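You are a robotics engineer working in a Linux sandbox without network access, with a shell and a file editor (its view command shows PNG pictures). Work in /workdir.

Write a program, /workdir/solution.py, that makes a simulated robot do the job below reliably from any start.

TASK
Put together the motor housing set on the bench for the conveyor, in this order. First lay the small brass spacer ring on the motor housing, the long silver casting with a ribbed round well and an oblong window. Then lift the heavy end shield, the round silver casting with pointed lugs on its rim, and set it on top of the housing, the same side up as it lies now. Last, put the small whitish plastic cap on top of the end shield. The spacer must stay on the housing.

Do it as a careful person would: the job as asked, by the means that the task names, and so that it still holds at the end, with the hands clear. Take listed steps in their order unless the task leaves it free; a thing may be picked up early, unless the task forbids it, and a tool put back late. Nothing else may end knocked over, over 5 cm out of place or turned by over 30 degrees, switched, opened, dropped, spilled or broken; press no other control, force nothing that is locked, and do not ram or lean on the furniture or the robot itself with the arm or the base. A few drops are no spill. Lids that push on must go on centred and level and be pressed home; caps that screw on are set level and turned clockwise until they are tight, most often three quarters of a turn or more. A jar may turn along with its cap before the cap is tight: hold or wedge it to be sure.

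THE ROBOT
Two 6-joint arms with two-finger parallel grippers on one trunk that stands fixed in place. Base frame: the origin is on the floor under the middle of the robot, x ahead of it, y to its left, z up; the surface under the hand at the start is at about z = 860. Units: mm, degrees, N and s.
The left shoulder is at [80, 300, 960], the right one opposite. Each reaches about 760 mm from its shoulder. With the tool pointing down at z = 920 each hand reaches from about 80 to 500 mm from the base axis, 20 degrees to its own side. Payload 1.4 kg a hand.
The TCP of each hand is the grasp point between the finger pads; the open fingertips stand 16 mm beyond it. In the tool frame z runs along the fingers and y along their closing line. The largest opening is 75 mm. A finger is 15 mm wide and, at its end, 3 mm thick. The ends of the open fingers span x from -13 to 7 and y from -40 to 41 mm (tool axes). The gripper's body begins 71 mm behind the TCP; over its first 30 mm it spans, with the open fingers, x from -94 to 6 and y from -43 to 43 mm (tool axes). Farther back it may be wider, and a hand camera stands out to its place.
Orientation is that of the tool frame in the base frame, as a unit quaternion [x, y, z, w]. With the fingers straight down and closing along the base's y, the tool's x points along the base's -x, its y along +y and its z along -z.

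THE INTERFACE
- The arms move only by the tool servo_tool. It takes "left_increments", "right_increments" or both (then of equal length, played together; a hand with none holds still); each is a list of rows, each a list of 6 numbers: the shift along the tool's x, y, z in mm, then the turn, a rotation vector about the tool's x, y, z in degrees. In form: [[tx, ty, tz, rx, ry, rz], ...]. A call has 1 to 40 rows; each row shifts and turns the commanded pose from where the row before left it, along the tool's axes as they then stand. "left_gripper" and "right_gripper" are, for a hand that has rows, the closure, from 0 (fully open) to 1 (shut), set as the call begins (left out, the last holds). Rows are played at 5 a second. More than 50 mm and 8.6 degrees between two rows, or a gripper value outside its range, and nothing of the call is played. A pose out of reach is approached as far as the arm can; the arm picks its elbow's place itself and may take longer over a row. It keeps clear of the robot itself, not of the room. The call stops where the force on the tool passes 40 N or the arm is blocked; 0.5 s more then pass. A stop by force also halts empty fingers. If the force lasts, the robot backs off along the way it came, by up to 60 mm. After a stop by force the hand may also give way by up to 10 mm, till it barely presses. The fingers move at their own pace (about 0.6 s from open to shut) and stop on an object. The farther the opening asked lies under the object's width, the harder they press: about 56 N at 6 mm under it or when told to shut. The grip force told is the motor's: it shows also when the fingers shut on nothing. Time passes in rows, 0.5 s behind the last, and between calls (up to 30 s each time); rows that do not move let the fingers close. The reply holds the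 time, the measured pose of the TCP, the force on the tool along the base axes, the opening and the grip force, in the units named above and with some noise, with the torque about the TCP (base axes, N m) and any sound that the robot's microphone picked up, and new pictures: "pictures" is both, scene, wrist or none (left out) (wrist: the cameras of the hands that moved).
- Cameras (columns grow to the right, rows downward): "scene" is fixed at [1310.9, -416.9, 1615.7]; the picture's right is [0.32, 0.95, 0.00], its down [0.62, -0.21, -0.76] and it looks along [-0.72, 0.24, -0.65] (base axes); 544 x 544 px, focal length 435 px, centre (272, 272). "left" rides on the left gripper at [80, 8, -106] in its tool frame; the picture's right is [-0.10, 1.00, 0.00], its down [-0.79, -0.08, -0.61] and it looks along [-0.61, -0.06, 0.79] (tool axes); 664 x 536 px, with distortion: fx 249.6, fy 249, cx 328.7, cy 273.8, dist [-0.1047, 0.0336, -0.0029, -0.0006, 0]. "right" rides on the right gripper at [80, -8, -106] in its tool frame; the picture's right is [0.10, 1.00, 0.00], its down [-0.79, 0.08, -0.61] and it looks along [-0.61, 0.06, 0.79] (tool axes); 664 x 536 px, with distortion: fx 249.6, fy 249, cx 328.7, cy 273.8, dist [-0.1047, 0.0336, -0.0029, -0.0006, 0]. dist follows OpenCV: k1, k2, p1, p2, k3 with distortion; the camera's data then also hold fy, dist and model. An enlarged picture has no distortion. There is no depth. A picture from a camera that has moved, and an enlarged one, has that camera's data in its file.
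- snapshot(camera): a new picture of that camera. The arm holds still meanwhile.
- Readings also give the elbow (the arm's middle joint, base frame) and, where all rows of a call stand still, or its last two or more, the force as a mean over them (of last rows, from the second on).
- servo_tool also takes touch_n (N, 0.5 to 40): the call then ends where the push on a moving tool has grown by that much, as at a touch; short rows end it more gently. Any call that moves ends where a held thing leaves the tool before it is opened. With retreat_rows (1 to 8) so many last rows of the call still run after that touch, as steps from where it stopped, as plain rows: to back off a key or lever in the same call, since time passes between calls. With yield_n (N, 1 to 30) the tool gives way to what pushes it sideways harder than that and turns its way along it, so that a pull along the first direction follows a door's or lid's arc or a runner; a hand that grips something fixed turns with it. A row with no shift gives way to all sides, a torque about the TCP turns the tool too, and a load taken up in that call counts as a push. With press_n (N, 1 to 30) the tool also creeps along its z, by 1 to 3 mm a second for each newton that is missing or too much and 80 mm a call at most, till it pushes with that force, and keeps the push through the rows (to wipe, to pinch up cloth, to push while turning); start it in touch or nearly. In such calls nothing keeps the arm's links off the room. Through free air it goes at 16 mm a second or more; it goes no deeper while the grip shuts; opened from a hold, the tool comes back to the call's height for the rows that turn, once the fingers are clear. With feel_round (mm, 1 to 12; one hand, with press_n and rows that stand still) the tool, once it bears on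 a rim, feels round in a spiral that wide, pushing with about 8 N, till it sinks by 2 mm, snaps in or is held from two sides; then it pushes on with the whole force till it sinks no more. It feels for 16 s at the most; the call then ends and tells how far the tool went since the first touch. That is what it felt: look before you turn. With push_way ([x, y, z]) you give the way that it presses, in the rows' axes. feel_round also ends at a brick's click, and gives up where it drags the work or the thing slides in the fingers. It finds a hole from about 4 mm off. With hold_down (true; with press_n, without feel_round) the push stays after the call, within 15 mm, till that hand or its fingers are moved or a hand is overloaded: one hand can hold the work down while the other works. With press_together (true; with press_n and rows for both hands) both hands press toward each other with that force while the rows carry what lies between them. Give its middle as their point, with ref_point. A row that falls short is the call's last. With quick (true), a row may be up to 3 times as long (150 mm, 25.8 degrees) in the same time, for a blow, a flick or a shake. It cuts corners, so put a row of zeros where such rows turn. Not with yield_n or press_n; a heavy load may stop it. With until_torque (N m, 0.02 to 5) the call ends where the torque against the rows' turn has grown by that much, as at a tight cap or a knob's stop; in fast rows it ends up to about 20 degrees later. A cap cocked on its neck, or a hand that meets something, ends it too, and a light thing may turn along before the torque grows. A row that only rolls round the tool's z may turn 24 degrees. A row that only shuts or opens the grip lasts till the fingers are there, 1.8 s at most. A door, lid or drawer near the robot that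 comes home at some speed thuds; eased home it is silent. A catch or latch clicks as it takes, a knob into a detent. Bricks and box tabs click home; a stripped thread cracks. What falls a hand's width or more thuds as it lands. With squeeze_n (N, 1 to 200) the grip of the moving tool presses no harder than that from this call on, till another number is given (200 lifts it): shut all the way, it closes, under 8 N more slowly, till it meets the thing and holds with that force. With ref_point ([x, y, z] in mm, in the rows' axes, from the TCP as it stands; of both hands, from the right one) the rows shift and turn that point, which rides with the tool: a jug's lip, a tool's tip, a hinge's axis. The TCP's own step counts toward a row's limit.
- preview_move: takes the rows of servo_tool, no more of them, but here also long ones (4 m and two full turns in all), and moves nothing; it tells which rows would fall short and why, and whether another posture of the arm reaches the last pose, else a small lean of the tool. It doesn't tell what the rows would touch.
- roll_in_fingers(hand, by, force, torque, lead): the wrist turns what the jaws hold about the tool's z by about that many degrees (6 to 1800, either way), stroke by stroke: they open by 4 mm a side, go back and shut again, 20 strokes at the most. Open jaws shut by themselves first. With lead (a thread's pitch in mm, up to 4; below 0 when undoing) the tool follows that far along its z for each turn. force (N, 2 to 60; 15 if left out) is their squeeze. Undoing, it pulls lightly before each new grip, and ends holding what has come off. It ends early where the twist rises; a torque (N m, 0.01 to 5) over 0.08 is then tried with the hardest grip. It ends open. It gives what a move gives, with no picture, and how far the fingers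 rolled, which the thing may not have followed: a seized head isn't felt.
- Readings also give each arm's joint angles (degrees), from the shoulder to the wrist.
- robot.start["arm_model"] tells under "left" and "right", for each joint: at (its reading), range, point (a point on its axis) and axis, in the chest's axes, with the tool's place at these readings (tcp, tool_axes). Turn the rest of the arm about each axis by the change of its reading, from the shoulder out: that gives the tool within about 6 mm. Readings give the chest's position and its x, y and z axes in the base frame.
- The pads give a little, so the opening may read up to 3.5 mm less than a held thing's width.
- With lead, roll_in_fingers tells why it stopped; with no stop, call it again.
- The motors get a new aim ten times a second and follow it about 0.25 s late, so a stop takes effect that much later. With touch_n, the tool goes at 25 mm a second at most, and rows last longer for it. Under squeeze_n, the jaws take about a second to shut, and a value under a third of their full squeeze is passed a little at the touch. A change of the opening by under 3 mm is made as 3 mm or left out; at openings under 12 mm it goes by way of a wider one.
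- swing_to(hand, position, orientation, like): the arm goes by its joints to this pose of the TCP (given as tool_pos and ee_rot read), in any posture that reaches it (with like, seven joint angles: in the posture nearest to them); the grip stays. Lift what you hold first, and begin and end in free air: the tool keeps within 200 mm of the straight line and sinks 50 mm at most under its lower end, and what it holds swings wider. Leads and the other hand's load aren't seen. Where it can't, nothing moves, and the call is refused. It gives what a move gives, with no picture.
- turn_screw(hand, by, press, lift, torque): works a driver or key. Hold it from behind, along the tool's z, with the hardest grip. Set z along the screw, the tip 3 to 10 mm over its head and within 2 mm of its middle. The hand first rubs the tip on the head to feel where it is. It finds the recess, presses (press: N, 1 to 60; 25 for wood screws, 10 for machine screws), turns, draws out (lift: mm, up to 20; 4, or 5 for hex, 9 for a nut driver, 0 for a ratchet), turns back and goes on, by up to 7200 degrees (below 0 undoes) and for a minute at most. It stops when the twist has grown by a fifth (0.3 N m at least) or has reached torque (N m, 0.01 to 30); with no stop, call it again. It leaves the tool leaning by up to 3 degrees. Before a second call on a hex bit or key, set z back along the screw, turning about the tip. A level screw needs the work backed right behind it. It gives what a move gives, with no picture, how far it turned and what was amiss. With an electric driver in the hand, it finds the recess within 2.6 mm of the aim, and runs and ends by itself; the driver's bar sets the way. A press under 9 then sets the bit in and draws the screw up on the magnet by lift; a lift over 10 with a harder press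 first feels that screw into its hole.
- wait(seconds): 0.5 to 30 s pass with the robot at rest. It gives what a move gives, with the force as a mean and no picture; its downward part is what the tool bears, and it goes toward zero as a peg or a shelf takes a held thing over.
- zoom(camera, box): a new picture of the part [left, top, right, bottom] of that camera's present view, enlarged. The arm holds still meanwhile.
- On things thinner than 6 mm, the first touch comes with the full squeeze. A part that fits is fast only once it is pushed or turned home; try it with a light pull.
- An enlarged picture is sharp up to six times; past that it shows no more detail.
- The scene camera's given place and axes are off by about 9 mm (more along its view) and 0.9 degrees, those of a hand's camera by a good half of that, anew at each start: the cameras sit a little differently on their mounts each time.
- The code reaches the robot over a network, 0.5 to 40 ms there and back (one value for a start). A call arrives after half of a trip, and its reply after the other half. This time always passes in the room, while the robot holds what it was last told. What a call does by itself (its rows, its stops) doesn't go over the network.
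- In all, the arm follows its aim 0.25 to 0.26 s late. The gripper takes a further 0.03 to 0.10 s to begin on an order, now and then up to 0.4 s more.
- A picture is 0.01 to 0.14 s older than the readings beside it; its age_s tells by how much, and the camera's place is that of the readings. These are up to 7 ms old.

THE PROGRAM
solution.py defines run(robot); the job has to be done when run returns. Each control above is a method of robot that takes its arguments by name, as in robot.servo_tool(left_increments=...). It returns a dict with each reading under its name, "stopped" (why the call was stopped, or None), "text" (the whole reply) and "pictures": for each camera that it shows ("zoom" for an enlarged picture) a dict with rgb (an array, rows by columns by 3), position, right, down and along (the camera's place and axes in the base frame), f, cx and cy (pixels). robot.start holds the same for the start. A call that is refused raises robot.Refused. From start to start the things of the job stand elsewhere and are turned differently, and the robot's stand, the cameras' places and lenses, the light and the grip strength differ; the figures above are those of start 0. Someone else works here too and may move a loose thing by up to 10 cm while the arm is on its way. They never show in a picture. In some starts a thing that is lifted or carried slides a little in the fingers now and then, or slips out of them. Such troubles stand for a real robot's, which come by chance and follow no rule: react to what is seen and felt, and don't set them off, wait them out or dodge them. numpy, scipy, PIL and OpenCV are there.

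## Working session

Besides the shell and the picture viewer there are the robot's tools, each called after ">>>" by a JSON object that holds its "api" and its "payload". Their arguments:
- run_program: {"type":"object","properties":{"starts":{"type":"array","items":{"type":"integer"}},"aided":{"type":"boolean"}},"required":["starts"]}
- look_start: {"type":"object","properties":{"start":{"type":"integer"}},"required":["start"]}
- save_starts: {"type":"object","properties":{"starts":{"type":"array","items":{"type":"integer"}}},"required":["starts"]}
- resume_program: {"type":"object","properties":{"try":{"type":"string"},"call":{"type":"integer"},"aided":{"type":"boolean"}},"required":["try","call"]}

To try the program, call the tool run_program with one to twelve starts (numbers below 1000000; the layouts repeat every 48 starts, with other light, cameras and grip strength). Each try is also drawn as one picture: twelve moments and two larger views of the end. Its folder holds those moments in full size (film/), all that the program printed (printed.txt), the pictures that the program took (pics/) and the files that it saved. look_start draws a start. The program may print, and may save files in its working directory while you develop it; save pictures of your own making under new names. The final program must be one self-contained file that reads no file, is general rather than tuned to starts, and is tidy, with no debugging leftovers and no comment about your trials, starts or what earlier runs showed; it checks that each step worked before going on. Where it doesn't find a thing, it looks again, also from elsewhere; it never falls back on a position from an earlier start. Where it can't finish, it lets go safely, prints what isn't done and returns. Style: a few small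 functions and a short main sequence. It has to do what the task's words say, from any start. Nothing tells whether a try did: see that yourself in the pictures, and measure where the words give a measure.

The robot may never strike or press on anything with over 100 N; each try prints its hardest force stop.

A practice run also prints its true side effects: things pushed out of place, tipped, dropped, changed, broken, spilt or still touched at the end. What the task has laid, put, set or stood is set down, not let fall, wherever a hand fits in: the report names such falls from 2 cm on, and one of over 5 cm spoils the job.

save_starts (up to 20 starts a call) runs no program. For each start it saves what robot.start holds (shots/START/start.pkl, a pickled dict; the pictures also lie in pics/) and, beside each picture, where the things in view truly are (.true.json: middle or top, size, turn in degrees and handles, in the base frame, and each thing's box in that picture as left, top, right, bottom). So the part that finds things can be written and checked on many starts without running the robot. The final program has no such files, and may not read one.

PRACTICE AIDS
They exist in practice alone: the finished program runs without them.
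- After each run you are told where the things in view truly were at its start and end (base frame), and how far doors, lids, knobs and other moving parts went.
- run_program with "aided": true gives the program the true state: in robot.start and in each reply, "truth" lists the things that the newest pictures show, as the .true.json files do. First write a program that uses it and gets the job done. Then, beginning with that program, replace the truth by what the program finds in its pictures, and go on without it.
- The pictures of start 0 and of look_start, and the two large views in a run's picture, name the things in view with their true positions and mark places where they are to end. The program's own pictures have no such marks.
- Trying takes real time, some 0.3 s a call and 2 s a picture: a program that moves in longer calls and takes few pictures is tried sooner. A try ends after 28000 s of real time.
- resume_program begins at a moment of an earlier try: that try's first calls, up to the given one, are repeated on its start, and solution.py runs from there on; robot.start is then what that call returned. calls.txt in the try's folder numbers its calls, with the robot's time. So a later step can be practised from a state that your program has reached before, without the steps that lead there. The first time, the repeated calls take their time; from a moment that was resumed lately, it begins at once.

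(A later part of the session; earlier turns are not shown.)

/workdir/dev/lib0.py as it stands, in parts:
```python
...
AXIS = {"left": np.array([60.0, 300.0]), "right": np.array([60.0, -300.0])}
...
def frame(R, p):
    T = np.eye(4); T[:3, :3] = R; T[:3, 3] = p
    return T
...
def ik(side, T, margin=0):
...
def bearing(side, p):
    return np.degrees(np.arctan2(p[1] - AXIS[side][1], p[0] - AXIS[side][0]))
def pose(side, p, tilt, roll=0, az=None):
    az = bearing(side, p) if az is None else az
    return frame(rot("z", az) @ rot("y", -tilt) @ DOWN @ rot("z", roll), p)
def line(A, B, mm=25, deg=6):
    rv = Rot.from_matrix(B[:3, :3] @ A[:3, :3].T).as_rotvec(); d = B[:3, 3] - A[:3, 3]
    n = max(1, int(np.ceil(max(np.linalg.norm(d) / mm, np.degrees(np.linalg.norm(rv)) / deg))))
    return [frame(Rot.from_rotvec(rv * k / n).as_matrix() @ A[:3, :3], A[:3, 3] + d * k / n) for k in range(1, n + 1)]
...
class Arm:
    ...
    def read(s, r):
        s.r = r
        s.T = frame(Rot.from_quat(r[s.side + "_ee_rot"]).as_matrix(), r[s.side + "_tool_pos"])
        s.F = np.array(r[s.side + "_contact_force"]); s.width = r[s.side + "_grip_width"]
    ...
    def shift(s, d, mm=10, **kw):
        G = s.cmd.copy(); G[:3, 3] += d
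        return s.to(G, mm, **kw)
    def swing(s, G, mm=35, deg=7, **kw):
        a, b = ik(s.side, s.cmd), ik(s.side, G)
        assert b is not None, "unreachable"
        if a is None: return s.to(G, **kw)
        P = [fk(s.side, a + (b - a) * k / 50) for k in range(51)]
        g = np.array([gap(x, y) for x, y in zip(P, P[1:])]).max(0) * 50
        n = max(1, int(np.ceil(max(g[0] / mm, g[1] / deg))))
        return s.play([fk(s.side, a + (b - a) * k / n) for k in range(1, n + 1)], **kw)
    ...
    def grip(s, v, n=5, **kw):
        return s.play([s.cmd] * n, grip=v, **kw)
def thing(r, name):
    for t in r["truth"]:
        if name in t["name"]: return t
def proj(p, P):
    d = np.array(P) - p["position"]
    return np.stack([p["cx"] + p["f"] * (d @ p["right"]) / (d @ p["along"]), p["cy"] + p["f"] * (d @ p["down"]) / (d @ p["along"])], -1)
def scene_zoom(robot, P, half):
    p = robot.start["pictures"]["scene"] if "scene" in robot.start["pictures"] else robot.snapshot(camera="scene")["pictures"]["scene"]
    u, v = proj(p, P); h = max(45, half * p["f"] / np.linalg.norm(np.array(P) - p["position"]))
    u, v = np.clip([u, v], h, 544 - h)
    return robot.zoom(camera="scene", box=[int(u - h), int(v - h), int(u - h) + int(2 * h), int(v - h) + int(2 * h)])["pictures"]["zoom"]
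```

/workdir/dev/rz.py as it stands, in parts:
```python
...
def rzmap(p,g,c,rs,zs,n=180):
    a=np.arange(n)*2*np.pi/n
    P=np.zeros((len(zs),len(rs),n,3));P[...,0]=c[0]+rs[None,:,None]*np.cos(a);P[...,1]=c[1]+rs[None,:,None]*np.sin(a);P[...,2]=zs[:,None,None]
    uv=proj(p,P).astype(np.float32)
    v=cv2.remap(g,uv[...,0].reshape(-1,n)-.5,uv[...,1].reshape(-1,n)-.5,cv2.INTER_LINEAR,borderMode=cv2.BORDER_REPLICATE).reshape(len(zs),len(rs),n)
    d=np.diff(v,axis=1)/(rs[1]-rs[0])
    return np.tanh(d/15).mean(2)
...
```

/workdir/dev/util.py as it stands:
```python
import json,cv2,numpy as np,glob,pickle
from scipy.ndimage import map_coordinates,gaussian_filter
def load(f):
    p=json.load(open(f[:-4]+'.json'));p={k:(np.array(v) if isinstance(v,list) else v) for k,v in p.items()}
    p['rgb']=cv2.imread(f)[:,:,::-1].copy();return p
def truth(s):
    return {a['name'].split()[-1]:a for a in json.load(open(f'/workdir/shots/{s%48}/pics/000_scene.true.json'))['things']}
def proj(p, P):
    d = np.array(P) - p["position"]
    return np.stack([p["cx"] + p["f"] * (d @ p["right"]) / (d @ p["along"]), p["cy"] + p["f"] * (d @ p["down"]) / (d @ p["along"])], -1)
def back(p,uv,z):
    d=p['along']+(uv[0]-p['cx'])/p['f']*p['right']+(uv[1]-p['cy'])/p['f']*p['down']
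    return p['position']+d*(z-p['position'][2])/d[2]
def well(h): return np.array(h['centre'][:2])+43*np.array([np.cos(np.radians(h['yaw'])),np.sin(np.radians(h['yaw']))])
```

```bash
cd /workdir; sed -i 's/uv\[...,0\].reshape(-1,n)-.5,uv\[...,1\].reshape(-1,n)-.5/uv[...,0].reshape(len(zs)*n\/\/6,-1)-.5,uv[...,1].reshape(len(zs)*n\/\/6,-1)-.5/' dev/rz.py; python3 dev/rz.py
```

```text
shield 14 0 [-18.   16.4] (19.9 -0.2 1.00) (30.1 -1 -0.67) (112.3 -2.5 0.77) (118.7 -2 -0.75) (135.3 -2 0.52)
shield 14 1 [-17.8  17.9] (19.9 1.2 1.00) (30.3 1 -0.63)
shield 13 0 [-20.4  16.4] (20.1 -1.2 1.00) (30.5 -1.5 -0.78) (111.3 -6.5 0.59) (113.3 -3 0.91) (113.7 -10 0.52) (118.3 -6.2 -0.64) (118.5 -0.8 -0.55) (119.7 -3 -0.58)
shield 13 1 [-20.9  16.5] (20.3 -2 1.00) (29.9 -0.2 -0.62) (30.9 -2 -0.64)
shield 7 0 [ 9.  -7.4] (19.5 -4 1.00) (29.5 -4.2 -0.95) (108.5 -20.2 -0.53) (109.3 -6.8 0.79) (110.1 -3.8 0.62) (115.5 -6 -0.87) (138.3 -6.8 -0.56)
shield 7 1 [ 8.4 -6.6] (19.5 -5.8 1.00) (29.1 -4.5 -0.93)
shield 21 0 [-13.2 -34.3] (8.3 10 0.59) (10.3 -20 0.55) (12.3 6 0.55)
shield 21 1 [-13.  -34.2] (8.9 9.2 0.52) (10.1 -18.5 0.53) (12.3 6 0.52)
housing 14 0 [-20.1  20.5] (17.7 -10.2 1.00) (26.1 -10.2 -0.99) (37.1 -16.2 0.99) (44.5 -15 -0.94) (69.9 -27.5 0.93) (72.1 -27 -0.98) (107.3 0 0.96) (110.3 -6.2 0.54) (110.5 0 -0.79) (112.1 -0.2 0.69) (125.5 -3 -0.92) (139.5 7 0.61) (147.5 8 -0.58)
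housing 14 1 [-20.2  23.1] (17.7 -5.8 1.00) (25.7 -4.2 -1.00) (37.3 -10.5 0.99) (44.1 -10.5 -0.96) (69.3 -23 0.59)
housing 13 0 [-18.8  14.2] (18.1 -11 1.00) (21.3 -15.2 0.54) (24.5 -15.2 -0.57) (27.3 -11 -1.00) (37.3 -17 1.00) (40.7 -21.2 0.52) (43.9 -21 -0.55) (46.1 -17 -0.90) (70.9 -28.8 0.91) (74.3 -29 -0.77) (107.9 -3.5 0.80) (109.3 -0.8 0.83) (112.7 -2.2 -0.64) (113.3 -4.8 0.56) (127.9 -3 -0.64) (129.1 -4.8 -0.63) (141.1 5.2 0.52) (142.5 7.2 0.54) (149.7 3.8 -0.51)
housing 13 1 [-18.6  14. ] (18.1 -10.8 1.00) (27.1 -10.5 -1.00) (37.3 -16.8 1.00) (45.1 -14.8 -0.65) (46.1 -16.5 -0.83)
housing 7 0 [ 16.5 -34.9] (16.9 -4 1.00) (19.5 -7.2 0.55) (23.3 -7.2 -0.53) (25.7 -4.2 -1.00) (35.1 -9.8 0.98) (43.1 -9.8 -0.95) (66.5 -21.5 0.78) (69.9 -20.8 -0.88) (101.1 2 0.51) (102.9 4.5 0.73) (106.3 5.8 -0.64) (120.9 2 -0.81)
housing 7 1 [ 16.3 -34.9] (17.1 -4.2 1.00) (25.7 -4.2 -1.00) (35.1 -10 0.99) (43.5 -10.2 -0.88) (66.3 -21.5 0.64) (67.5 -20.2 0.57) (69.7 -21 -0.73)
housing 21 0 [ 24.1 -24.8] (18.5 -9.2 1.00) (26.7 -8.8 -1.00) (38.3 -15 0.99) (45.9 -14.5 -0.96) (71.9 -26.5 0.93) (74.3 -26 -0.98) (107.7 6.8 0.54) (110.5 0.5 0.93) (113.5 1 -0.66) (114.3 -5 0.60) (129.1 -2.2 -0.84) (144.1 9.2 0.53)
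housing 21 1 [ 24.1 -23.9] (19.1 -6.8 1.00) (26.5 -6.8 -1.00) (38.5 -13 1.00) (45.5 -12.8 -0.96)
```

```bash
cd /workdir; cat > dev/vis0.py <<'E'
class View:
    def __init__(s, p):
        s.p = p; s.o = np.array(p["position"], float)
        A = np.array([p["right"], p["down"], p["along"]], float)
        U, _, V = np.linalg.svd(A); s.A = U @ V
        s.f = np.array([p["f"], p.get("fy", p["f"])]); s.c = np.array([p["cx"], p["cy"]]) - 0.5
        s.dist = p.get("dist"); s.rgb = p["rgb"]
        s.grey = cv2.GaussianBlur(s.rgb.astype(np.float32).mean(2), (0, 0), 0.8)
    def project(s, P):
        d = (np.asarray(P, float) - s.o) @ s.A.T
        xy = d[..., :2] / np.maximum(d[..., 2:], 1.0)
        if s.dist is not None:
            k1, k2, p1, p2, k3 = s.dist
            x, y = np.clip(xy[..., 0], -3, 3), np.clip(xy[..., 1], -3, 3); r2 = x * x + y * y
            k = 1 + r2 * (k1 + r2 * (k2 + r2 * k3))
            xy = np.stack([x * k + 2 * p1 * x * y + p2 * (r2 + 2 * x * x), y * k + p1 * (r2 + 2 * y * y) + 2 * p2 * x * y], -1)
        return xy * s.f + s.c
    def sample(s, uv, img=None):
        uv = uv.astype(np.float32)
        return cv2.remap(s.grey if img is None else img, uv[..., 0], uv[..., 1], cv2.INTER_LINEAR, borderValue=float("nan"))
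SHIELD = [(19.9, 0, 1), (30.1, -0.5, -1), (112.4, -1.8, 1), (118.6, -1.8, -1)]
HOUSING = [(17.7, 0, 1), (26.1, 0, -1), (37.1, -6, 1), (44.5, -5.5, -1), (69.9, -17.3, 1), (72.3, -17.2, -1), (107.3, 10, 1), (125.5, 7.2, -1)]
def circle_points(model, n=120):
    a = (np.arange(n) + .5) * 2 * np.pi / n; u = np.stack([np.cos(a), np.sin(a), 0 * a], 1)
    P = np.concatenate([u * r + [0, 0, z] for r, z, _ in model])
    return P, np.concatenate([u * sg for _, _, sg in model]), np.repeat(np.arange(len(model)), n)
def fit(view, model, c, R=np.eye(3), spans=(8, 5, 3, 2, 1.5, 1.2), tilt_sd=0.1):
    P0, N0, idx = circle_points(model); c = np.array(c, float)
    for span in spans:
        P, N = P0 @ R.T + c, N0 @ R.T
        uv = view.project(P); t = view.project(P + np.cross(R[:, 2], N) * .1) - uv
        px = np.linalg.norm(view.f) / 1.414 / np.linalg.norm(P - view.o, axis=1)
        n = np.stack([t[:, 1], -t[:, 0]], 1); n /= np.linalg.norm(n, axis=1, keepdims=True)
        n *= np.sign(np.sum(n * (view.project(P + N * .1) - uv), 1))[:, None]
        w = np.maximum(span * px, 2.5); k = np.linspace(-1, 1, 41)
        prof = view.sample(uv[:, None] + n[:, None] * (w[:, None] * k)[..., None])
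        g = np.nan_to_num(np.gradient(prof, axis=1) / (w[:, None] * .05))
        j = np.clip(np.argmax(g * (1 - .5 * k * k), 1), 1, 39); i = np.arange(len(j))
        a, b, d = g[i, j - 1], g[i, j], g[i, j + 1]
        e = w * (k[j] + .05 * np.clip((a - d) / (2 * (a - 2 * b + d) - 1e-6), -1, 1))
        ok = (b > 2) & np.isfinite(prof).all(1)
        J = np.zeros((len(P), 5))
        for m in range(5):
            dP = np.eye(3)[m] if m < 3 else np.cross(np.eye(3)[m - 3], P - c) * .01
            J[:, m] = np.sum(n * (view.project(P + dP * .1) - uv), 1) * 10
        x = np.zeros(5); wt = ok * 1.0
        for sc in (1, .5, .3, .2, .2):
            H = (J * wt[:, None]).T @ J + np.diag([1e-3] * 3 + [1e-4 / tilt_sd**2] * 2)
            x = np.linalg.solve(H, (J * wt[:, None]).T @ e)
            res = e - J @ x; wt = ok / (1 + (res / (w * sc)) ** 2) ** 2
        c = c + x[:3]; R = Rot.from_rotvec([x[3] * .01, x[4] * .01, 0]).as_matrix() @ R
    good = ok & (np.abs(res) < np.maximum(.5 * px, 1.0)); seen = np.isfinite(prof).all(1)
    info = [(round(good[idx == m].sum() / max(1, seen[idx == m].sum()), 2), round(float(np.median((res / px)[(idx == m) & good])), 2) if good[idx == m].any() else 0) for m in range(len(model))]
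    return c, R, good.sum() / max(seen.sum(), 1), info
def ring_search(view, model, c, half, step=1.0):
    R = max(m[0] for m in model); n = int((half + R + 4) / step)
    ax = np.arange(-n, n + 1) * step; X, Y = np.meshgrid(ax, ax); S = 0
    for r, z, sg in model:
        g = view.sample(view.project(np.stack([X + c[0], Y + c[1], X * 0 + c[2] + z], -1)))
        g = cv2.GaussianBlur(g, (0, 0), 1.0)
        gx, gy = np.nan_to_num(cv2.Sobel(g, -1, 1, 0) / 8), np.nan_to_num(cv2.Sobel(g, -1, 0, 1) / 8)
        m = np.hypot(gx, gy) + 3
        k = int(r / step * 1.15 + 3); kx, ky = np.meshgrid(*[np.arange(-k, k + 1) * step] * 2); rr = np.hypot(kx, ky) + 1e-6
        w = np.exp(-.5 * ((rr - r) / (.5 + .04 * r)) ** 2); w /= w.sum()
        S = S + sg * (cv2.filter2D(gx / m, -1, w * kx / rr) + cv2.filter2D(gy / m, -1, w * ky / rr))
    S[np.hypot(X, Y) > half] = -9
    i = np.unravel_index(np.argmax(S), S.shape)
    return np.array([c[0] + X[i], c[1] + Y[i], c[2]]), S[i] / len(model)
def best_fit(view, model, c, half=50):
    c, sc = ring_search(view, model[:2], c, half)
    c, R, q, info = fit(view, model[:2], c, spans=(4, 3, 2, 1.5, 1.2), tilt_sd=.05)
    return fit(view, model, c, R)
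E
cat > dev/e2.py <<'E'
LOG=open('log.txt','w')
def log(*a): print(*a,file=LOG,flush=True)
def run(robot):
    global print
    import builtins
    print=lambda *a,**k: builtins.print(*a,file=LOG,flush=True)
    L,R=Arm(robot,'left'),Arm(robot,'right')
    s=robot.start
    h=thing(s,'housing');w=np.array(h['centre'])+43*np.array([np.cos(np.radians(h['yaw'])),np.sin(np.radians(h['yaw'])),0])
    sh=np.array(thing(s,'shield')['centre'])
    for A in (L,R):
        A.verbose=False
        A.shift([0,0,1010-A.cmd[2,3]],30)
        A.swing(pose(A.side,[300,AXIS[A.side][1],1220],45))
    data=[]
    for A,P,M in((R,sh+[0,0,24],SHIELD),(L,w+[0,0,21],HOUSING)):
        b=np.radians(bearing(A.side,P));u=np.array([np.cos(b),np.sin(b),0]);v=np.array([-u[1],u[0],0]);d=np.linalg.norm(P[:2]-AXIS[A.side])
        for back,side,up,t,roll in((120,0,180,30,0),(100,0,120,20,0),(100,0,120,40,0),(30,0,120,40,0),(0,0,80,45,0),(0,0,60,45,0),(60,60,100,40,0),(60,-60,100,40,0),(60,0,100,40,40),(60,0,100,40,-40),(100,0,120,40,0),(100,0,120,20,0),(200,0,100,10,0)):
            G=pose(A.side,P-u*(back+max(0,d-560))+v*side+[0,0,up],t,roll)
            if ik(A.side,G,2) is None: continue
            A.swing(G)
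            p=robot.snapshot(camera=A.side);A.read(p)
            data.append(dict(side=A.side,T=A.T,q=p[A.side+'_joint angles'],pic=p['pictures'][A.side],P=P,spec=(back,side,up,t,roll)))
        A.swing(pose(A.side,[300,AXIS[A.side][1],1220],45))
    pickle.dump(data,open('data.pkl','wb'))
E
cat dev/lib0.py dev/vis0.py dev/e2.py > solution.py; python3 - <<'E'
exec(open('/workdir/dev/lib0.py').read())
for side in('left','right'):
  a=[]
  for s in range(48):
    d=pickle.load(open(f'/workdir/shots/{s}/start.pkl','rb'));p=d['pictures'][side]
    R=Rot.from_quat(d[side+'_ee_rot']).as_matrix()
    a.append([*R.T@(p['position']-d[side+'_tool_pos']),*R.T@p['along'],p['f'],p['cx'],p['cy'],p['dist'][0]])
  a=np.array(a);np.set_printoptions(suppress=True,precision=2);print(side,a.min(0),a.max(0),sep='\n')
E
```

```text
left
[  76.77    7.33 -106.28   -0.61   -0.06    0.79  249.6   328.7   273.8
   -0.1 ]
[  79.98    8.17 -102.23   -0.61   -0.06    0.79  249.6   328.7   273.8
   -0.1 ]
right
[  75.95   -8.96 -107.03   -0.61    0.06    0.79  249.6   328.7   273.8
   -0.1 ]
[  80.55   -6.86 -102.51   -0.61    0.06    0.79  249.6   328.7   273.8
   -0.1 ]
```

>>> {"api": "run_program", "payload": {"starts": [13,45], "aided": true}}

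```text
start 13: the program crashed; ended at 10 s after 6 calls; force stops 0; side effects: none; picture: runs/008_start13/film.png
truly, at the start (base frame, mm): twelve millimetre brass spacer middle [538.0, 296.0, 866.0], turned 79.0 degrees; motor housing middle [519.0, 80.0, 899.0], turned 0.0 degrees; end shield middle [513.0, -350.0, 884.0], turned -144.0 degrees; blanking cap middle [616.0, 294.0, 870.0], turned -120.0 degrees; kitchen scale middle [740.0, 650.0, 869.0], turned -90.0 degrees
truly, at the end (base frame, mm): twelve millimetre brass spacer middle [538.0, 296.0, 866.0], turned 79.0 degrees; motor housing middle [519.0, 80.0, 899.0], turned 0.0 degrees; end shield middle [513.0, -350.0, 884.0], turned -144.0 degrees; blanking cap middle [616.0, 294.0, 870.0], turned -120.0 degrees
Traceback (most recent call last):
  File "solution.py", line 198, in run
    p=robot.snapshot(camera=A.side);A.read(p)
                                    ~~~~~~^^^
  File "solution.py", line 56, in read
    s.T = frame(Rot.from_quat(r[s.side + "_ee_rot"]).as_matrix(), r[s.side + "_tool_pos"])
                              ~^^^^^^^^^^^^^^^^^^^^
KeyError: 'right_ee_rot'

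start 45: the program crashed; ended at 9 s after 6 calls; force stops 0; side effects: none; picture: runs/008_start45/film.png
truly, at the start (base frame, mm): twelve millimetre brass spacer middle [505.0, 275.0, 866.0], turned -9.0 degrees; motor housing middle [556.0, 29.0, 899.0], turned 178.0 degrees; end shield middle [548.0, -370.0, 884.0], turned -12.0 degrees; blanking cap middle [666.0, 311.0, 870.0], turned -169.0 degrees; kitchen scale tare button middle [604.0, 545.0, 879.0], slid to -0.0 (shut 0.0, open 2.0); kitchen scale middle [690.0, 600.0, 869.0], turned -90.0 degrees
truly, at the end (base frame, mm): twelve millimetre brass spacer middle [505.0, 275.0, 866.0], turned -9.0 degrees; motor housing middle [556.0, 29.0, 899.0], turned 178.0 degrees; end shield middle [548.0, -370.0, 884.0], turned -12.0 degrees; blanking cap middle [666.0, 311.0, 870.0], turned -169.0 degrees; gauge plunger middle [800.0, -470.0, 1006.0], slid to -0.0 (shut 0.0, open 35.0)
truly, parts that move: kitchen scale tare button slides from 0 (shut) to 2 (open) mm: -0 at the start, -0 to -0 on the way, -0 at the end; gauge plunger slides from 0 (shut) to 35 (open) mm: -0 at the start, -0 to -0 on the way, -0 at the end
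Traceback (most recent call last):
  File "solution.py", line 198, in run
    p=robot.snapshot(camera=A.side);A.read(p)
                                    ~~~~~~^^^
  File "solution.py", line 56, in read
    s.T = frame(Rot.from_quat(r[s.side + "_ee_rot"]).as_matrix(), r[s.side + "_tool_pos"])
                              ~^^^^^^^^^^^^^^^^^^^^
KeyError: 'right_ee_rot'
```

```bash
cd /workdir; sed -i "s/p=robot.snapshot(camera=A.side);A.read(p)/A.read(robot.wait(seconds=.5));p=robot.snapshot(camera=A.side)/; s/q=p\[A.side/q=A.r[A.side/" dev/e2.py; cat dev/lib0.py dev/vis0.py dev/e2.py > solution.py
```

```text
(no output)
```

>>> {"api": "run_program", "payload": {"starts": [13,45], "aided": true}}

```text
start 13: the program ran to its end; ended at 75 s after 84 calls; force stops 0; side effects: none; picture: runs/009_start13/film.png
truly, at the start (base frame, mm): twelve millimetre brass spacer middle [538.0, 296.0, 866.0], turned 79.0 degrees; motor housing middle [519.0, 80.0, 899.0], turned 0.0 degrees; end shield middle [513.0, -350.0, 884.0], turned -144.0 degrees; blanking cap middle [616.0, 294.0, 870.0], turned -120.0 degrees; kitchen scale middle [740.0, 650.0, 869.0], turned -90.0 degrees
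truly, at the end (base frame, mm): twelve millimetre brass spacer middle [538.0, 296.0, 866.0], turned 79.0 degrees; motor housing middle [519.0, 80.0, 899.0], turned 0.0 degrees; end shield middle [513.0, -350.0, 884.0], turned -144.0 degrees; blanking cap middle [616.0, 294.0, 870.0], turned -120.0 degrees
truly, parts that move: gauge plunger slides from 0 (shut) to 35 (open) mm: -0 at the start, -0 to -0 on the way, -0 at the end

start 45: the program ran to its end; ended at 76 s after 84 calls; force stops 0; side effects: none; picture: runs/009_start45/film.png
truly, at the start (base frame, mm): twelve millimetre brass spacer middle [505.0, 275.0, 866.0], turned -9.0 degrees; motor housing middle [556.0, 29.0, 899.0], turned 178.0 degrees; end shield middle [548.0, -370.0, 884.0], turned -12.0 degrees; blanking cap middle [666.0, 311.0, 870.0], turned -169.0 degrees; kitchen scale tare button middle [604.0, 545.0, 879.0], slid to -0.0 (shut 0.0, open 2.0); kitchen scale middle [690.0, 600.0, 869.0], turned -90.0 degrees
truly, at the end (base frame, mm): twelve millimetre brass spacer middle [505.0, 275.0, 866.0], turned -9.0 degrees; motor housing middle [556.0, 29.0, 899.0], turned 178.0 degrees; end shield middle [548.0, -370.0, 884.0], turned -12.0 degrees; blanking cap middle [666.0, 311.0, 870.0], turned -169.0 degrees
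truly, parts that move: kitchen scale tare button slides from 0 (shut) to 2 (open) mm: -0 at the start, -0 to -0 on the way, -0 at the end; gauge plunger slides from 0 (shut) to 35 (open) mm: -0 at the start, -0 to -0 on the way, -0 at the end
```

```bash
cd /workdir; cat > dev/a2.py <<'E'
exec(open('dev/lib0.py').read());exec(open('dev/vis0.py').read())
import sys;np.set_printoptions(suppress=True,precision=1,linewidth=200)
for f in sys.argv[1:]:
  for d in pickle.load(open(f+'/data.pkl','rb')):
    v=View(d['pic']);M=SHIELD if d['side']=='right' else HOUSING;T=d['T']
    c,R,q,info=best_fit(v,M,d['P'])
    tcp_true=d['P']+R.T@(T[:3,3]-c)
    print(d['side'][0],d['spec'],'cam',T[:3,:3].T@(v.o-T[:3,3]),'q %.2f'%q,'off',c-d['P'],'tilt',Rot.from_matrix(R).as_rotvec(degrees=True),'tcp err',tcp_true-T[:3,3],*(['%.2f/%.2f'%x for x in info] if d['spec']==(30,0,120,40,0) else []))
E
ls runs/009_start13; python3 dev/a2.py runs/009_start13 runs/009_start45
```

```text
calls.txt
data.pkl
film
film.png
log.txt
pics
printed.txt
solution.py
r (120, 0, 180, 30, 0) cam [  78.8   -8.2 -106.2] q 0.96 off [-6.9  1.6  3.6] tilt [-0.4 -1.5 -0. ] tcp err [11.7 -2.8 -0.5]
r (100, 0, 120, 20, 0) cam [  78.7   -8.4 -106.4] q 0.90 off [-8.6  2.3  4.1] tilt [ 0.1 -1.6  0. ] tcp err [11.9 -2.1 -1.5]
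r (100, 0, 120, 40, 0) cam [  79.1   -8.5 -106.2] q 0.92 off [-8.4  0.9  3. ] tilt [-0.7 -1.5  0. ] tcp err [11.5 -2.4 -0.5]
r (30, 0, 120, 40, 0) cam [  79.    -8.3 -106.6] q 0.92 off [-8.2 -1.   1.3] tilt [-0.7 -1.4  0. ] tcp err [11.2 -0.5 -0.6] 0.83/0.39 0.96/-0.14 0.95/-0.44 0.98/-0.10
r (0, 0, 80, 45, 0) cam [  79.1   -8.2 -106.1] q 0.70 off [-8.9 -1.4  0.3] tilt [-0.9 -1.5  0. ] tcp err [11.   0.1 -0.5]
r (0, 0, 60, 45, 0) cam [  78.8   -8.2 -106.4] q 0.70 off [-9.2 -1.4  0.2] tilt [-0.9 -1.6  0. ] tcp err [11.   0.4 -0.4]
r (60, 60, 100, 40, 0) cam [  79.    -7.8 -106.3] q 0.89 off [-6.3  1.5  2.7] tilt [-0.2 -1.5  0. ] tcp err [ 8.7 -1.8 -1.3]
r (60, -60, 100, 40, 0) cam [  78.6   -7.6 -106.7] q 0.88 off [-11.4   0.5   1.6] tilt [-1.  -1.4 -0. ] tcp err [13.7 -2.1 -1.3]
r (60, 0, 100, 40, 40) cam [  79.1   -7.4 -106.2] q 0.90 off [-9.9  9.   2.1] tilt [-0.8 -1.3  0. ] tcp err [ 12.2 -10.4  -1.1]
r (60, 0, 100, 40, -40) cam [  79.3   -8.3 -106.2] q 0.88 off [-4.6 -3.2  5.7] tilt [-0.5 -1.6 -0. ] tcp err [ 7.2  2.5 -4.1]
r (100, 0, 120, 40, 0) cam [  79.    -8.2 -106.4] q 0.89 off [-8.4  0.7  3.2] tilt [-0.6 -1.6 -0. ] tcp err [11.7 -2.  -0.7]
r (100, 0, 120, 20, 0) cam [  78.8   -8.6 -106.4] q 0.90 off [-8.8  2.5  4.1] tilt [ 0.1 -1.5 -0. ] tcp err [12.  -2.2 -1.6]
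r (200, 0, 100, 10, 0) cam [  79.1   -8.3 -106.4] q 0.75 off [-8.8  7.3  7.4] tilt [ 0.4 -1.5 -0. ] tcp err [11.3 -6.7 -2.7]
l (120, 0, 180, 30, 0) cam [  80.     7.9 -106. ] q 0.97 off [  5.9 -13.3   7.3] tilt [-2.7 -0.5  0. ] tcp err [-4.4  5.  -3.5]
l (100, 0, 120, 20, 0) cam [  79.9    7.9 -106.2] q 0.95 off [  5.9 -10.1   4.3] tilt [-3.  -0.2 -0. ] tcp err [-5.5  3.7 -1.4]
l (100, 0, 120, 40, 0) cam [  80.     7.9 -106.3] q 0.91 off [ 6.2 -9.   8.5] tilt [-2.2 -0.6 -0. ] tcp err [-5.   4.7 -5.7]
l (30, 0, 120, 40, 0) cam [  79.9    8.1 -106.3] q 0.97 off [ 8.4 -6.4  6.9] tilt [-2.1 -0.6  0. ] tcp err [-7.3  2.2 -6. ] 1.00/0.17 1.00/-0.09 1.00/-0.08 0.98/-0.19 0.84/-0.24 0.96/-0.10 0.96/-0.31 1.00/0.12
l (0, 0, 80, 45, 0) cam [  79.9    7.7 -106.2] q 0.87 off [ 9.4 -3.2  6.9] tilt [-1.9 -0.8  0. ] tcp err [-8.3  0.5 -6.7]
l (0, 0, 60, 45, 0) cam [  79.9    7.8 -106.3] q 0.80 off [ 9.  -2.5  6.6] tilt [-2.  -0.7 -0. ] tcp err [-8.3  0.5 -6.5]
l (60, 60, 100, 40, 0) cam [  79.7    7.8 -106. ] q 0.90 off [ 7.3 -1.3  9.2] tilt [-2. -1. -0.] tcp err [-5.7 -1.8 -5.8]
l (60, -60, 100, 40, 0) cam [  79.9    7.8 -105.9] q 0.92 off [ 8.4 -9.8  5.4] tilt [-2.5 -0.3 -0. ] tcp err [-7.9  5.9 -5.9]
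l (60, 0, 100, 40, 40) cam [  79.8    7.7 -106.3] q 0.94 off [  7.5 -10.4   7.1] tilt [-2.4 -0.6 -0. ] tcp err [-6.6  6.7 -5.2]
l (60, 0, 100, 40, -40) cam [  79.6    7.9 -106. ] q 0.94 off [5.9 0.2 6.4] tilt [-2.2 -0.7 -0. ] tcp err [-4.8 -3.7 -4.8]
l (100, 0, 120, 40, 0) cam [  80.     8.  -106.1] q 0.92 off [ 6.  -9.1  8.9] tilt [-2.1 -0.7  0. ] tcp err [-4.7  4.9 -6.1]
l (100, 0, 120, 20, 0) cam [  79.9    8.1 -105.9] q 0.95 off [  5.7 -10.1   4. ] tilt [-2.9 -0.1 -0. ] tcp err [-5.4  3.9 -1.3]
l (200, 0, 100, 10, 0) cam [  79.8    8.1 -106.3] q 0.81 off [  3.8 -10.7   3.2] tilt [-3.5  0.  -0. ] tcp err [-3.8  4.9  2.1]
r (120, 0, 180, 30, 0) cam [  78.8   -8.3 -106.2] q 0.96 off [ -2.9  -1.7 -13.8] tilt [ 2.8  2.3 -0. ] tcp err [-5.  11.3  7.6]
r (100, 0, 120, 20, 0) cam [  78.8   -8.5 -106.7] q 0.95 off [ -1.1  -5.4 -11.1] tilt [ 2.8  2.3 -0. ] tcp err [-4.  11.6  5.8]
r (100, 0, 120, 40, 0) cam [  78.7   -8.1 -106.5] q 0.92 off [  0.8  -5.  -13. ] tilt [ 2.4  2.5 -0. ] tcp err [-6.5 10.4  7.6]
r (30, 0, 120, 40, 0) cam [  78.8   -8.3 -106.3] q 0.94 off [ 0.9 -6.6 -9.3] tilt [ 2.4  2.6 -0. ] tcp err [-6.9 12.1  7. ] 0.99/0.07 0.88/-0.22 0.92/-0.40 0.97/-0.25
r (0, 0, 80, 45, 0) cam [  79.3   -8.3 -106. ] q 0.85 off [ 3.3 -9.1 -8.5] tilt [ 2.3  2.7 -0. ] tcp err [-7.7 12.9  7.7]
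r (0, 0, 60, 45, 0) cam [  78.9   -8.  -106.3] q 0.81 off [  4.  -10.2  -8.1] tilt [ 2.4  2.8 -0. ] tcp err [-7.6 13.3  7.3]
r (60, 60, 100, 40, 0) cam [  78.9   -8.5 -106.4] q 0.90 off [  2.7  -6.5 -13.3] tilt [ 2.2  2.9 -0. ] tcp err [-8.1 10.6  7.6]
r (60, -60, 100, 40, 0) cam [  78.6   -8.1 -106. ] q 0.86 off [ 1.1 -5.9 -7.2] tilt [2.4 2.  0. ] tcp err [-4.8 10.4  6.6]
r (60, 0, 100, 40, 40) cam [  78.7   -7.5 -106.2] q 0.91 off [ -1.4  -3.9 -12.1] tilt [2.4 2.  0. ] tcp err [-2.4  8.4  9.5]
r (60, 0, 100, 40, -40) cam [  79.5   -8.5 -106.2] q 0.88 off [  4.9  -2.4 -10.3] tilt [2.4 2.7 0. ] tcp err [-9.9  6.7  6.6]
r (100, 0, 120, 40, 0) cam [  79.    -8.4 -106.1] q 0.92 off [  1.1  -5.1 -12.8] tilt [ 2.5  2.5 -0. ] tcp err [-6.7 10.7  7.5]
r (100, 0, 120, 20, 0) cam [  79.1   -8.2 -106.4] q 0.94 off [ -1.5  -5.6 -11.2] tilt [ 2.8  2.4 -0. ] tcp err [-4.  11.9  5.8]
r (200, 0, 100, 10, 0) cam [  78.9   -8.4 -106.5] q 0.76 off [  1.4  -7.4 -17.1] tilt [ 2.8  2.2 -0. ] tcp err [-5.7 12.8  7.8]
l (120, 0, 180, 30, 0) cam [  79.9    7.8 -106.3] q 0.95 off [-6.9  6.9 -5.5] tilt [ 0.1  2.  -0. ] tcp err [ 0.4 -6.5  1.8]
l (100, 0, 120, 20, 0) cam [  79.9    8.  -106.2] q 0.93 off [-5.5  6.9 -4. ] tilt [0.4 2.  0. ] tcp err [ 1.2 -6.   0.7]
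l (100, 0, 120, 40, 0) cam [  80.     7.9 -106.2] q 0.90 off [-4.7  5.6 -6.3] tilt [ 0.   2.2 -0. ] tcp err [ 0.  -5.6  3.1]
l (30, 0, 120, 40, 0) cam [  80.1    7.9 -106.2] q 0.93 off [-4.5  4.3 -4. ] tilt [0.1 2.2 0. ] tcp err [-0.3 -4.2  3. ] 1.00/-0.05 0.93/-0.32 0.99/-0.19 0.91/-0.34 0.73/-0.38 0.93/-0.31 1.00/-0.25 0.99/-0.09
l (0, 0, 80, 45, 0) cam [  79.6    7.5 -106.2] q 0.89 off [-2.7  2.6 -4.1] tilt [-0.1  2.3 -0. ] tcp err [-0.8 -2.7  4.1]
l (0, 0, 60, 45, 0) cam [  79.6    7.6 -106.3] q 0.80 off [-1.8  3.  -4.3] tilt [-0.1  2.3  0. ] tcp err [-1.  -3.1  4.2]
l (60, 60, 100, 40, 0) cam [  79.9    7.7 -106.1] q 0.88 off [-1.8  4.8 -4. ] tilt [-0.1  2.2  0. ] tcp err [-1.9 -4.9  3.3]
l (60, -60, 100, 40, 0) cam [  79.9    7.6 -106.1] q 0.89 off [-4.7  5.1 -5.3] tilt [ 0.   2.3 -0. ] tcp err [ 0.7 -5.1  2. ]
l (60, 0, 100, 40, 40) cam [  79.9    7.6 -106. ] q 0.92 off [-0.7  8.  -4.8] tilt [ 0.1  1.8 -0. ] tcp err [-2.4 -7.8  3.1]
l (60, 0, 100, 40, -40) cam [  79.9    8.1 -106.1] q 0.92 off [-3.5  3.7 -4.6] tilt [-0.3  2.6 -0. ] tcp err [-1.  -4.2  2.4]
l (100, 0, 120, 40, 0) cam [  80.     7.9 -106.2] q 0.90 off [-4.8  4.7 -6.4] tilt [-0.   2.2 -0. ] tcp err [ 0.2 -4.8  3.3]
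l (100, 0, 120, 20, 0) cam [  79.8    7.7 -105.8] q 0.94 off [-5.3  6.4 -4.1] tilt [ 0.4  2.  -0. ] tcp err [ 1.1 -5.5  0.8]
l (200, 0, 100, 10, 0) cam [  79.6    7.8 -106. ] q 0.78 off [-4.   9.1 -7. ] tilt [ 0.5  2.1 -0. ] tcp err [ 0.2 -8.3  0. ]
```

```bash
cd /workdir; cat > dev/head.py <<'E'
import builtins
LOG=open('log.txt','w')
def print(*a,**k): builtins.print(*a,file=LOG,flush=True)
np.set_printoptions(suppress=True,precision=1,linewidth=200)
E
cat > dev/e3.py <<'E'
def run(robot):
    L,R=Arm(robot,'left'),Arm(robot,'right')
    C=robot.start['pictures']['scene']['position']
    A=L
    robot.zoom(camera='left',box=[220,170,440,348])
    A.shift([0,0,1010-A.cmd[2,3]],30)
    P=np.array([560,180,1050.]);d=C-P;d/=np.linalg.norm(d)
    out=[]
    for ax in (1,0):
        best=None
        for t in range(40,100,5):
            for roll in range(-115,116,5):
                for az in range(-80,81,5):
                    G=pose('left',P,t,roll,az);e=abs(G[:3,ax]@d)
                    if (best is None or e>best[0]) and ik('left',G,3) is not None: best=(e,G)
        print(best[0]);A.swing(best[1])
        for g in (0,1):
            A.grip(g)
            out.append((A.T,scene_zoom(robot,A.T[:3,3]+A.T[:3,:3]@[0,0,-70],130),scene_zoom(robot,A.T[:3,3],30)))
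    pickle.dump(out,open('data.pkl','wb'))
E
cat dev/lib0.py dev/vis0.py dev/head.py dev/e3.py > solution.py
```

```text
(no output)
```

>>> {"api": "run_program", "payload": {"starts": [21]}}

```text
start 21: the program ran to its end; ended at 16 s after 16 calls; force stops 0; side effects: none; picture: runs/010_start21/film.png
truly, at the start (base frame, mm): twelve millimetre brass spacer middle [561.0, 162.0, 866.0], turned -6.0 degrees; motor housing middle [557.0, -29.0, 899.0], turned 0.0 degrees; end shield middle [621.0, -436.0, 884.0], turned 71.0 degrees; blanking cap middle [635.0, 257.0, 870.0], turned -98.0 degrees; kitchen scale tare button middle [654.0, 545.0, 879.0], slid to -0.0 (shut 0.0, open 2.0); ball bearing middle [828.0, 319.0, 872.0], turned -90.0 degrees; ball bearing middle [828.0, 224.0, 872.0], turned -70.0 degrees
truly, at the end (base frame, mm): twelve millimetre brass spacer middle [561.0, 162.0, 866.0], turned -6.0 degrees; motor housing middle [557.0, -29.0, 899.0], turned 0.0 degrees; end shield middle [621.0, -436.0, 884.0], turned 71.0 degrees; blanking cap middle [635.0, 257.0, 870.0], turned -98.0 degrees; ball bearing middle [828.0, 224.0, 872.0], turned -70.0 degrees; ball bearing middle [828.0, 319.0, 872.0], turned -90.0 degrees; bearing tray middle [870.0, 271.0, 877.0], turned -90.0 degrees; kitchen scale tare button middle [654.0, 545.0, 879.0], slid to -0.0 (shut 0.0, open 2.0)
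truly, parts that move: kitchen scale tare button slides from 0 (shut) to 2 (open) mm: -0 at the start, -0 to -0 on the way, -0 at the end
```

```bash
cd /workdir; d=$(ls -d runs/*start21|tail -1); grep -v '^t=' $d/log.txt; python3 - $d <<'E'
exec(open('dev/lib0.py').read());exec(open('dev/vis0.py').read())
import sys,glob
D=pickle.load(open(sys.argv[1]+'/data.pkl','rb'));ims=[]
for k,(T,a,b) in enumerate(D):
  if k==1: continue
  for p,ext,s in((a,(-130,110,-190,50),2.2),(b,(-48,48,-66,30),5.5)):
    v=View(p);U,W=np.meshgrid(np.arange(528)/s+ext[0],np.arange(528)/s+ext[2])
    P=np.stack([U,0*U,W],-1) if k<2 else np.stack([0*U,U,W],-1)
    im=v.sample(v.project(P@T[:3,:3].T+T[:3,3]),np.ascontiguousarray(p['rgb']))
    im=(255*(im/255.)**.55).astype(np.uint8)
    st=50 if s<3 else 10
    for x in range(-200,200,st):
        cv2.line(im,(int((x-ext[0])*s),0),(int((x-ext[0])*s),528),(255,0,0) if x==0 else (255,255,0),1);cv2.line(im,(0,int((x-ext[2])*s)),(528,int((x-ext[2])*s)),(255,0,0) if x==0 else (255,255,0),1)
    ims.append(im)
cv2.imwrite('dev/v.png',np.vstack([np.hstack(ims[0::2]),np.hstack(ims[1::2])])[:,:,::-1])
E
```

```text
0.9999935515706977
0.9999935515706979
```

View /workdir/dev/v.png

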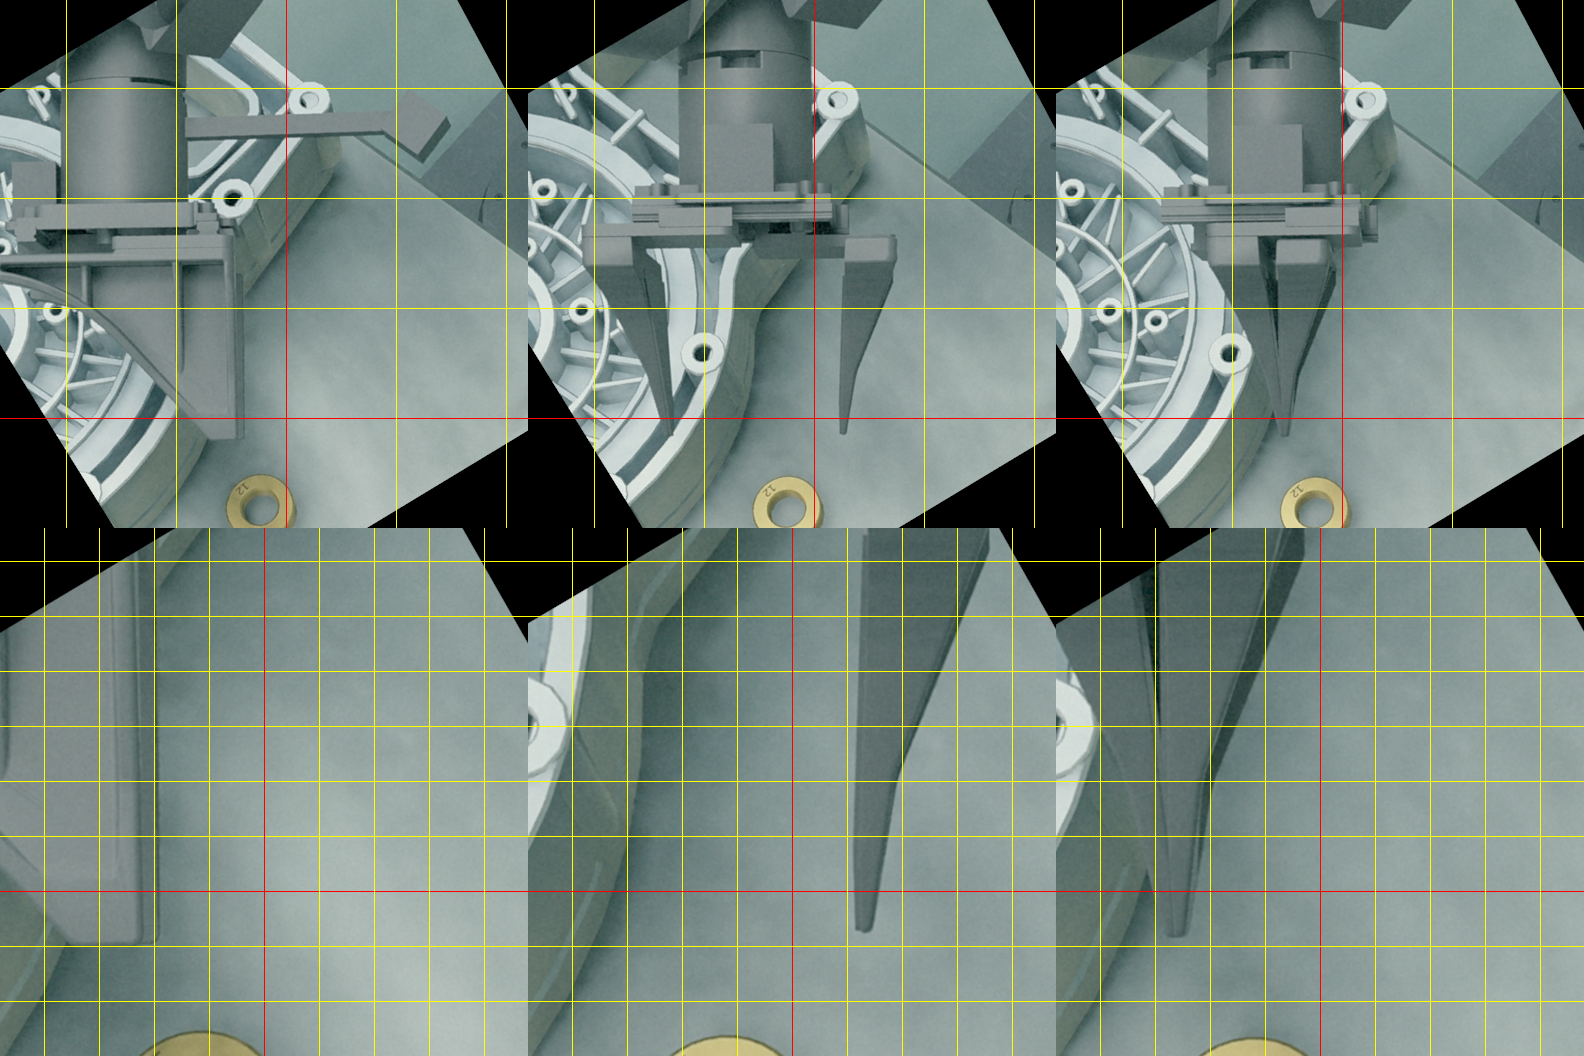

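```bash
cd /workdir; python3 - <<'E'
import cv2,numpy as np,glob
a=cv2.imread('runs/010_start21/pics/001_zoom.png')
t=[]
for s in (0,1,2,3,4,5,23,30):
    t.append(np.hstack([cv2.imread(f'shots/{s}/pics/000_{c}.png')[205:339,220:440] for c in('left','right')]))
b=np.hstack([np.vstack(t[:4]),np.vstack(t[4:])])
cv2.imwrite('dev/v.png',np.hstack([a,b]))
E
```

```text
(no output)
```

View /workdir/dev/v.png

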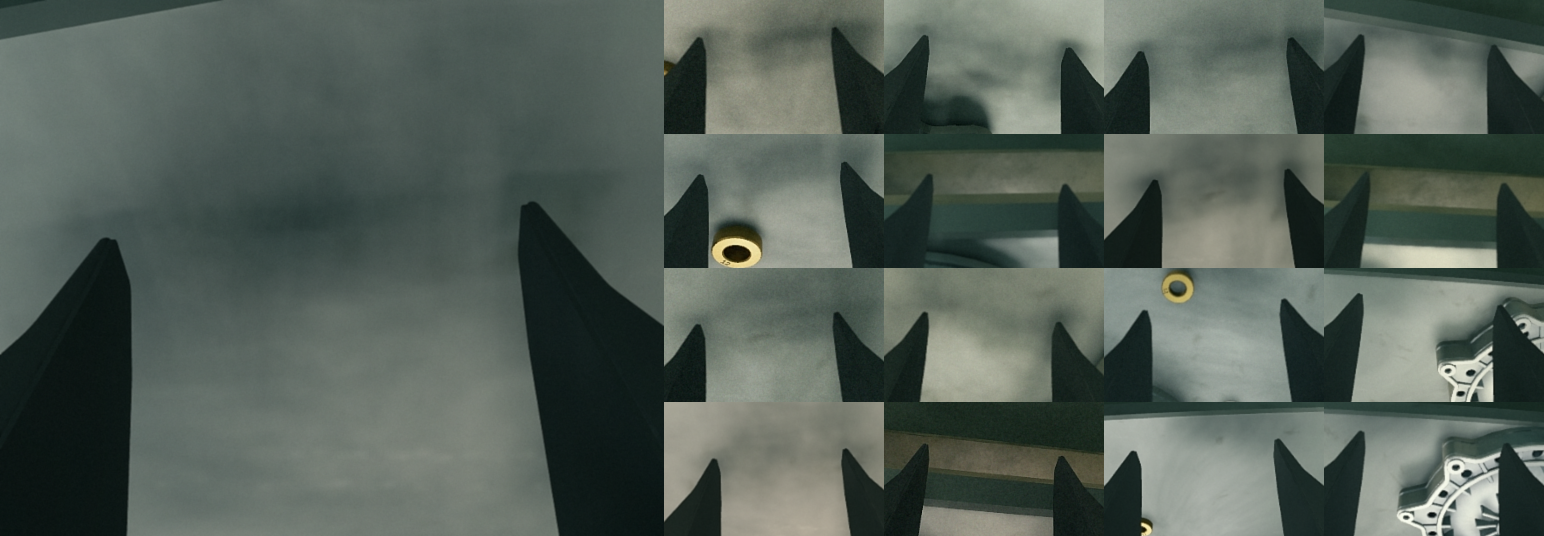

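```bash
cd /workdir; cat > dev/a3.py <<'E'
exec(open('dev/lib0.py').read());exec(open('dev/vis0.py').read())
from scipy.optimize import minimize
np.set_printoptions(suppress=True,precision=2,linewidth=200)
# outline in (x, y beyond the inner face, z), from the outer flank over the tip to the inner flank
OUT=np.array([(7,17,-40),(7,7,-14),(7,3,15),(7,2.2,16),(7,0.3,16),(-7,0,16),(-41,0,-24.)])
def outline(T,width,O=OUT):
    P=[];Tn=[];S=[];I=[]
    for sg in(1,-1):
        V=O*[1,sg,1]+[0,sg*width/2,0]
        for i,(a,b) in enumerate(zip(V,V[1:])):
            n=[8,12,0,4,6,14][i]
            for k in range(n): P.append(a+(b-a)*(k+.5)/n);Tn.append(sg*(b-a)/np.linalg.norm(b-a));I.append(i)
    return np.array(P)@T[:3,:3].T+T[:3,3],np.array(Tn)@T[:3,:3].T,np.array(I)
def calib(v,T,width):
    P,Tn,I=outline(T,width)
    uv=v.project(P);t=v.project(P+Tn*.1)-uv;n=np.stack([-t[:,1],t[:,0]],1);n/=np.linalg.norm(n,axis=1,keepdims=True)
    g=np.log(v.grey+10)
    def score(D,w):
        uv=v.project(P[None]+D[:,None]);return np.nan_to_num(np.tanh((v.sample(uv+n*w,g)-v.sample(uv-n*w,g))*2)).mean(1)
    c=np.zeros(3);px=v.f[0]/140
    for step,k in((1.5,9),(.5,4),(.15,4)):
        D=c+step*(np.indices([2*k+1]*3).reshape(3,-1).T-k);s=score(D,max(1,step*px*.8));c=D[s.argmax()]
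    uv=v.project(P+c);k=np.linspace(-2,2,41)*px
    prof=v.sample(uv[:,None]+n[:,None]*k[:,None]);e=k[np.argmax(np.gradient(prof,axis=1),1)]/px
    return T[:3,:3].T@c,s.max(),e,I,uv
if __name__=='__main__':
  for side in('left','right'):
    C=[];E=[];S=[]
    for s in range(48):
        d=pickle.load(open(f'shots/{s}/start.pkl','rb'));v=View(d['pictures'][side])
        R=Rot.from_quat(d[side+'_ee_rot']).as_matrix()
        T=frame(R,v.o-R@([79.9,7.9,-106.1] if side=='left' else [78.9,-8.3,-106.3]))
        c,sc,e,I,uv=calib(v,T,75);C.append(c);E.append(e);S.append(sc)
    C=np.array(C);print(side,'mean',C.mean(0),'sd',C.std(0),'max',abs(C-C.mean(0)).max(0),'score',np.sort(S)[[0,1,2,24]]);print(np.median(E,0).reshape(2,-1))
E
python3 dev/a3.py
```

```text
left mean [ 0.55 -0.04 -2.42] sd [4.43 2.87 5.11] max [ 9.41  5.29 12.63] score [0.44 0.45 0.48 0.68]
[[ 1.5   1.3   1.25  1.    0.9   0.85  0.7   0.6   0.3  -0.1  -0.2  -0.3  -0.4  -0.45 -0.5  -0.6  -0.75 -0.8  -0.8  -0.9  -0.5  -0.4  -0.4  -0.45  0.7   0.75  0.8   0.8   0.7   0.3   0.2   0.2
   0.2   0.25  0.2   0.1  -0.1  -0.2  -0.3  -0.5  -0.6  -0.7  -0.9  -1.  ]
 [ 1.3   1.2   1.    1.    0.85  0.7   0.6   0.5   0.3  -0.1  -0.3  -0.3  -0.4  -0.5  -0.5  -0.6  -0.6  -0.7  -0.8  -0.9  -0.6  -0.4  -0.2  -0.25  0.6   0.8   0.8   0.75  0.6   0.3  -0.1   0.
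   0.1   0.    0.    0.   -0.2  -0.2  -0.4  -0.5  -0.7  -0.9  -1.   -1.2 ]]
right mean [ 0.31 -1.19 -4.35] sd [4.69 3.25 5.11] max [10.18  8.52 11.94] score [0.39 0.41 0.43 0.62]
[[ 1.4   1.3   1.15  1.    0.9   0.8   0.7   0.6   0.3   0.   -0.2  -0.3  -0.3  -0.4  -0.4  -0.6  -0.6  -0.7  -0.7  -0.75 -0.5  -0.3  -0.3  -0.3   0.6   0.8   0.8   0.7   0.6   0.2   0.    0.1
   0.1   0.1   0.    0.   -0.2  -0.3  -0.4  -0.6  -0.7  -0.8  -0.9  -1.05]
 [ 1.5   1.3   1.2   1.1   0.95  0.8   0.8   0.75  0.4  -0.05 -0.15 -0.2  -0.3  -0.4  -0.5  -0.55 -0.6  -0.65 -0.8  -0.9  -0.4  -0.35 -0.4  -0.5   0.6   0.7   0.7   0.6   0.5   0.2   0.    0.1
   0.1   0.15  0.15  0.1   0.   -0.2  -0.3  -0.5  -0.5  -0.8  -0.9  -1.05]]
```

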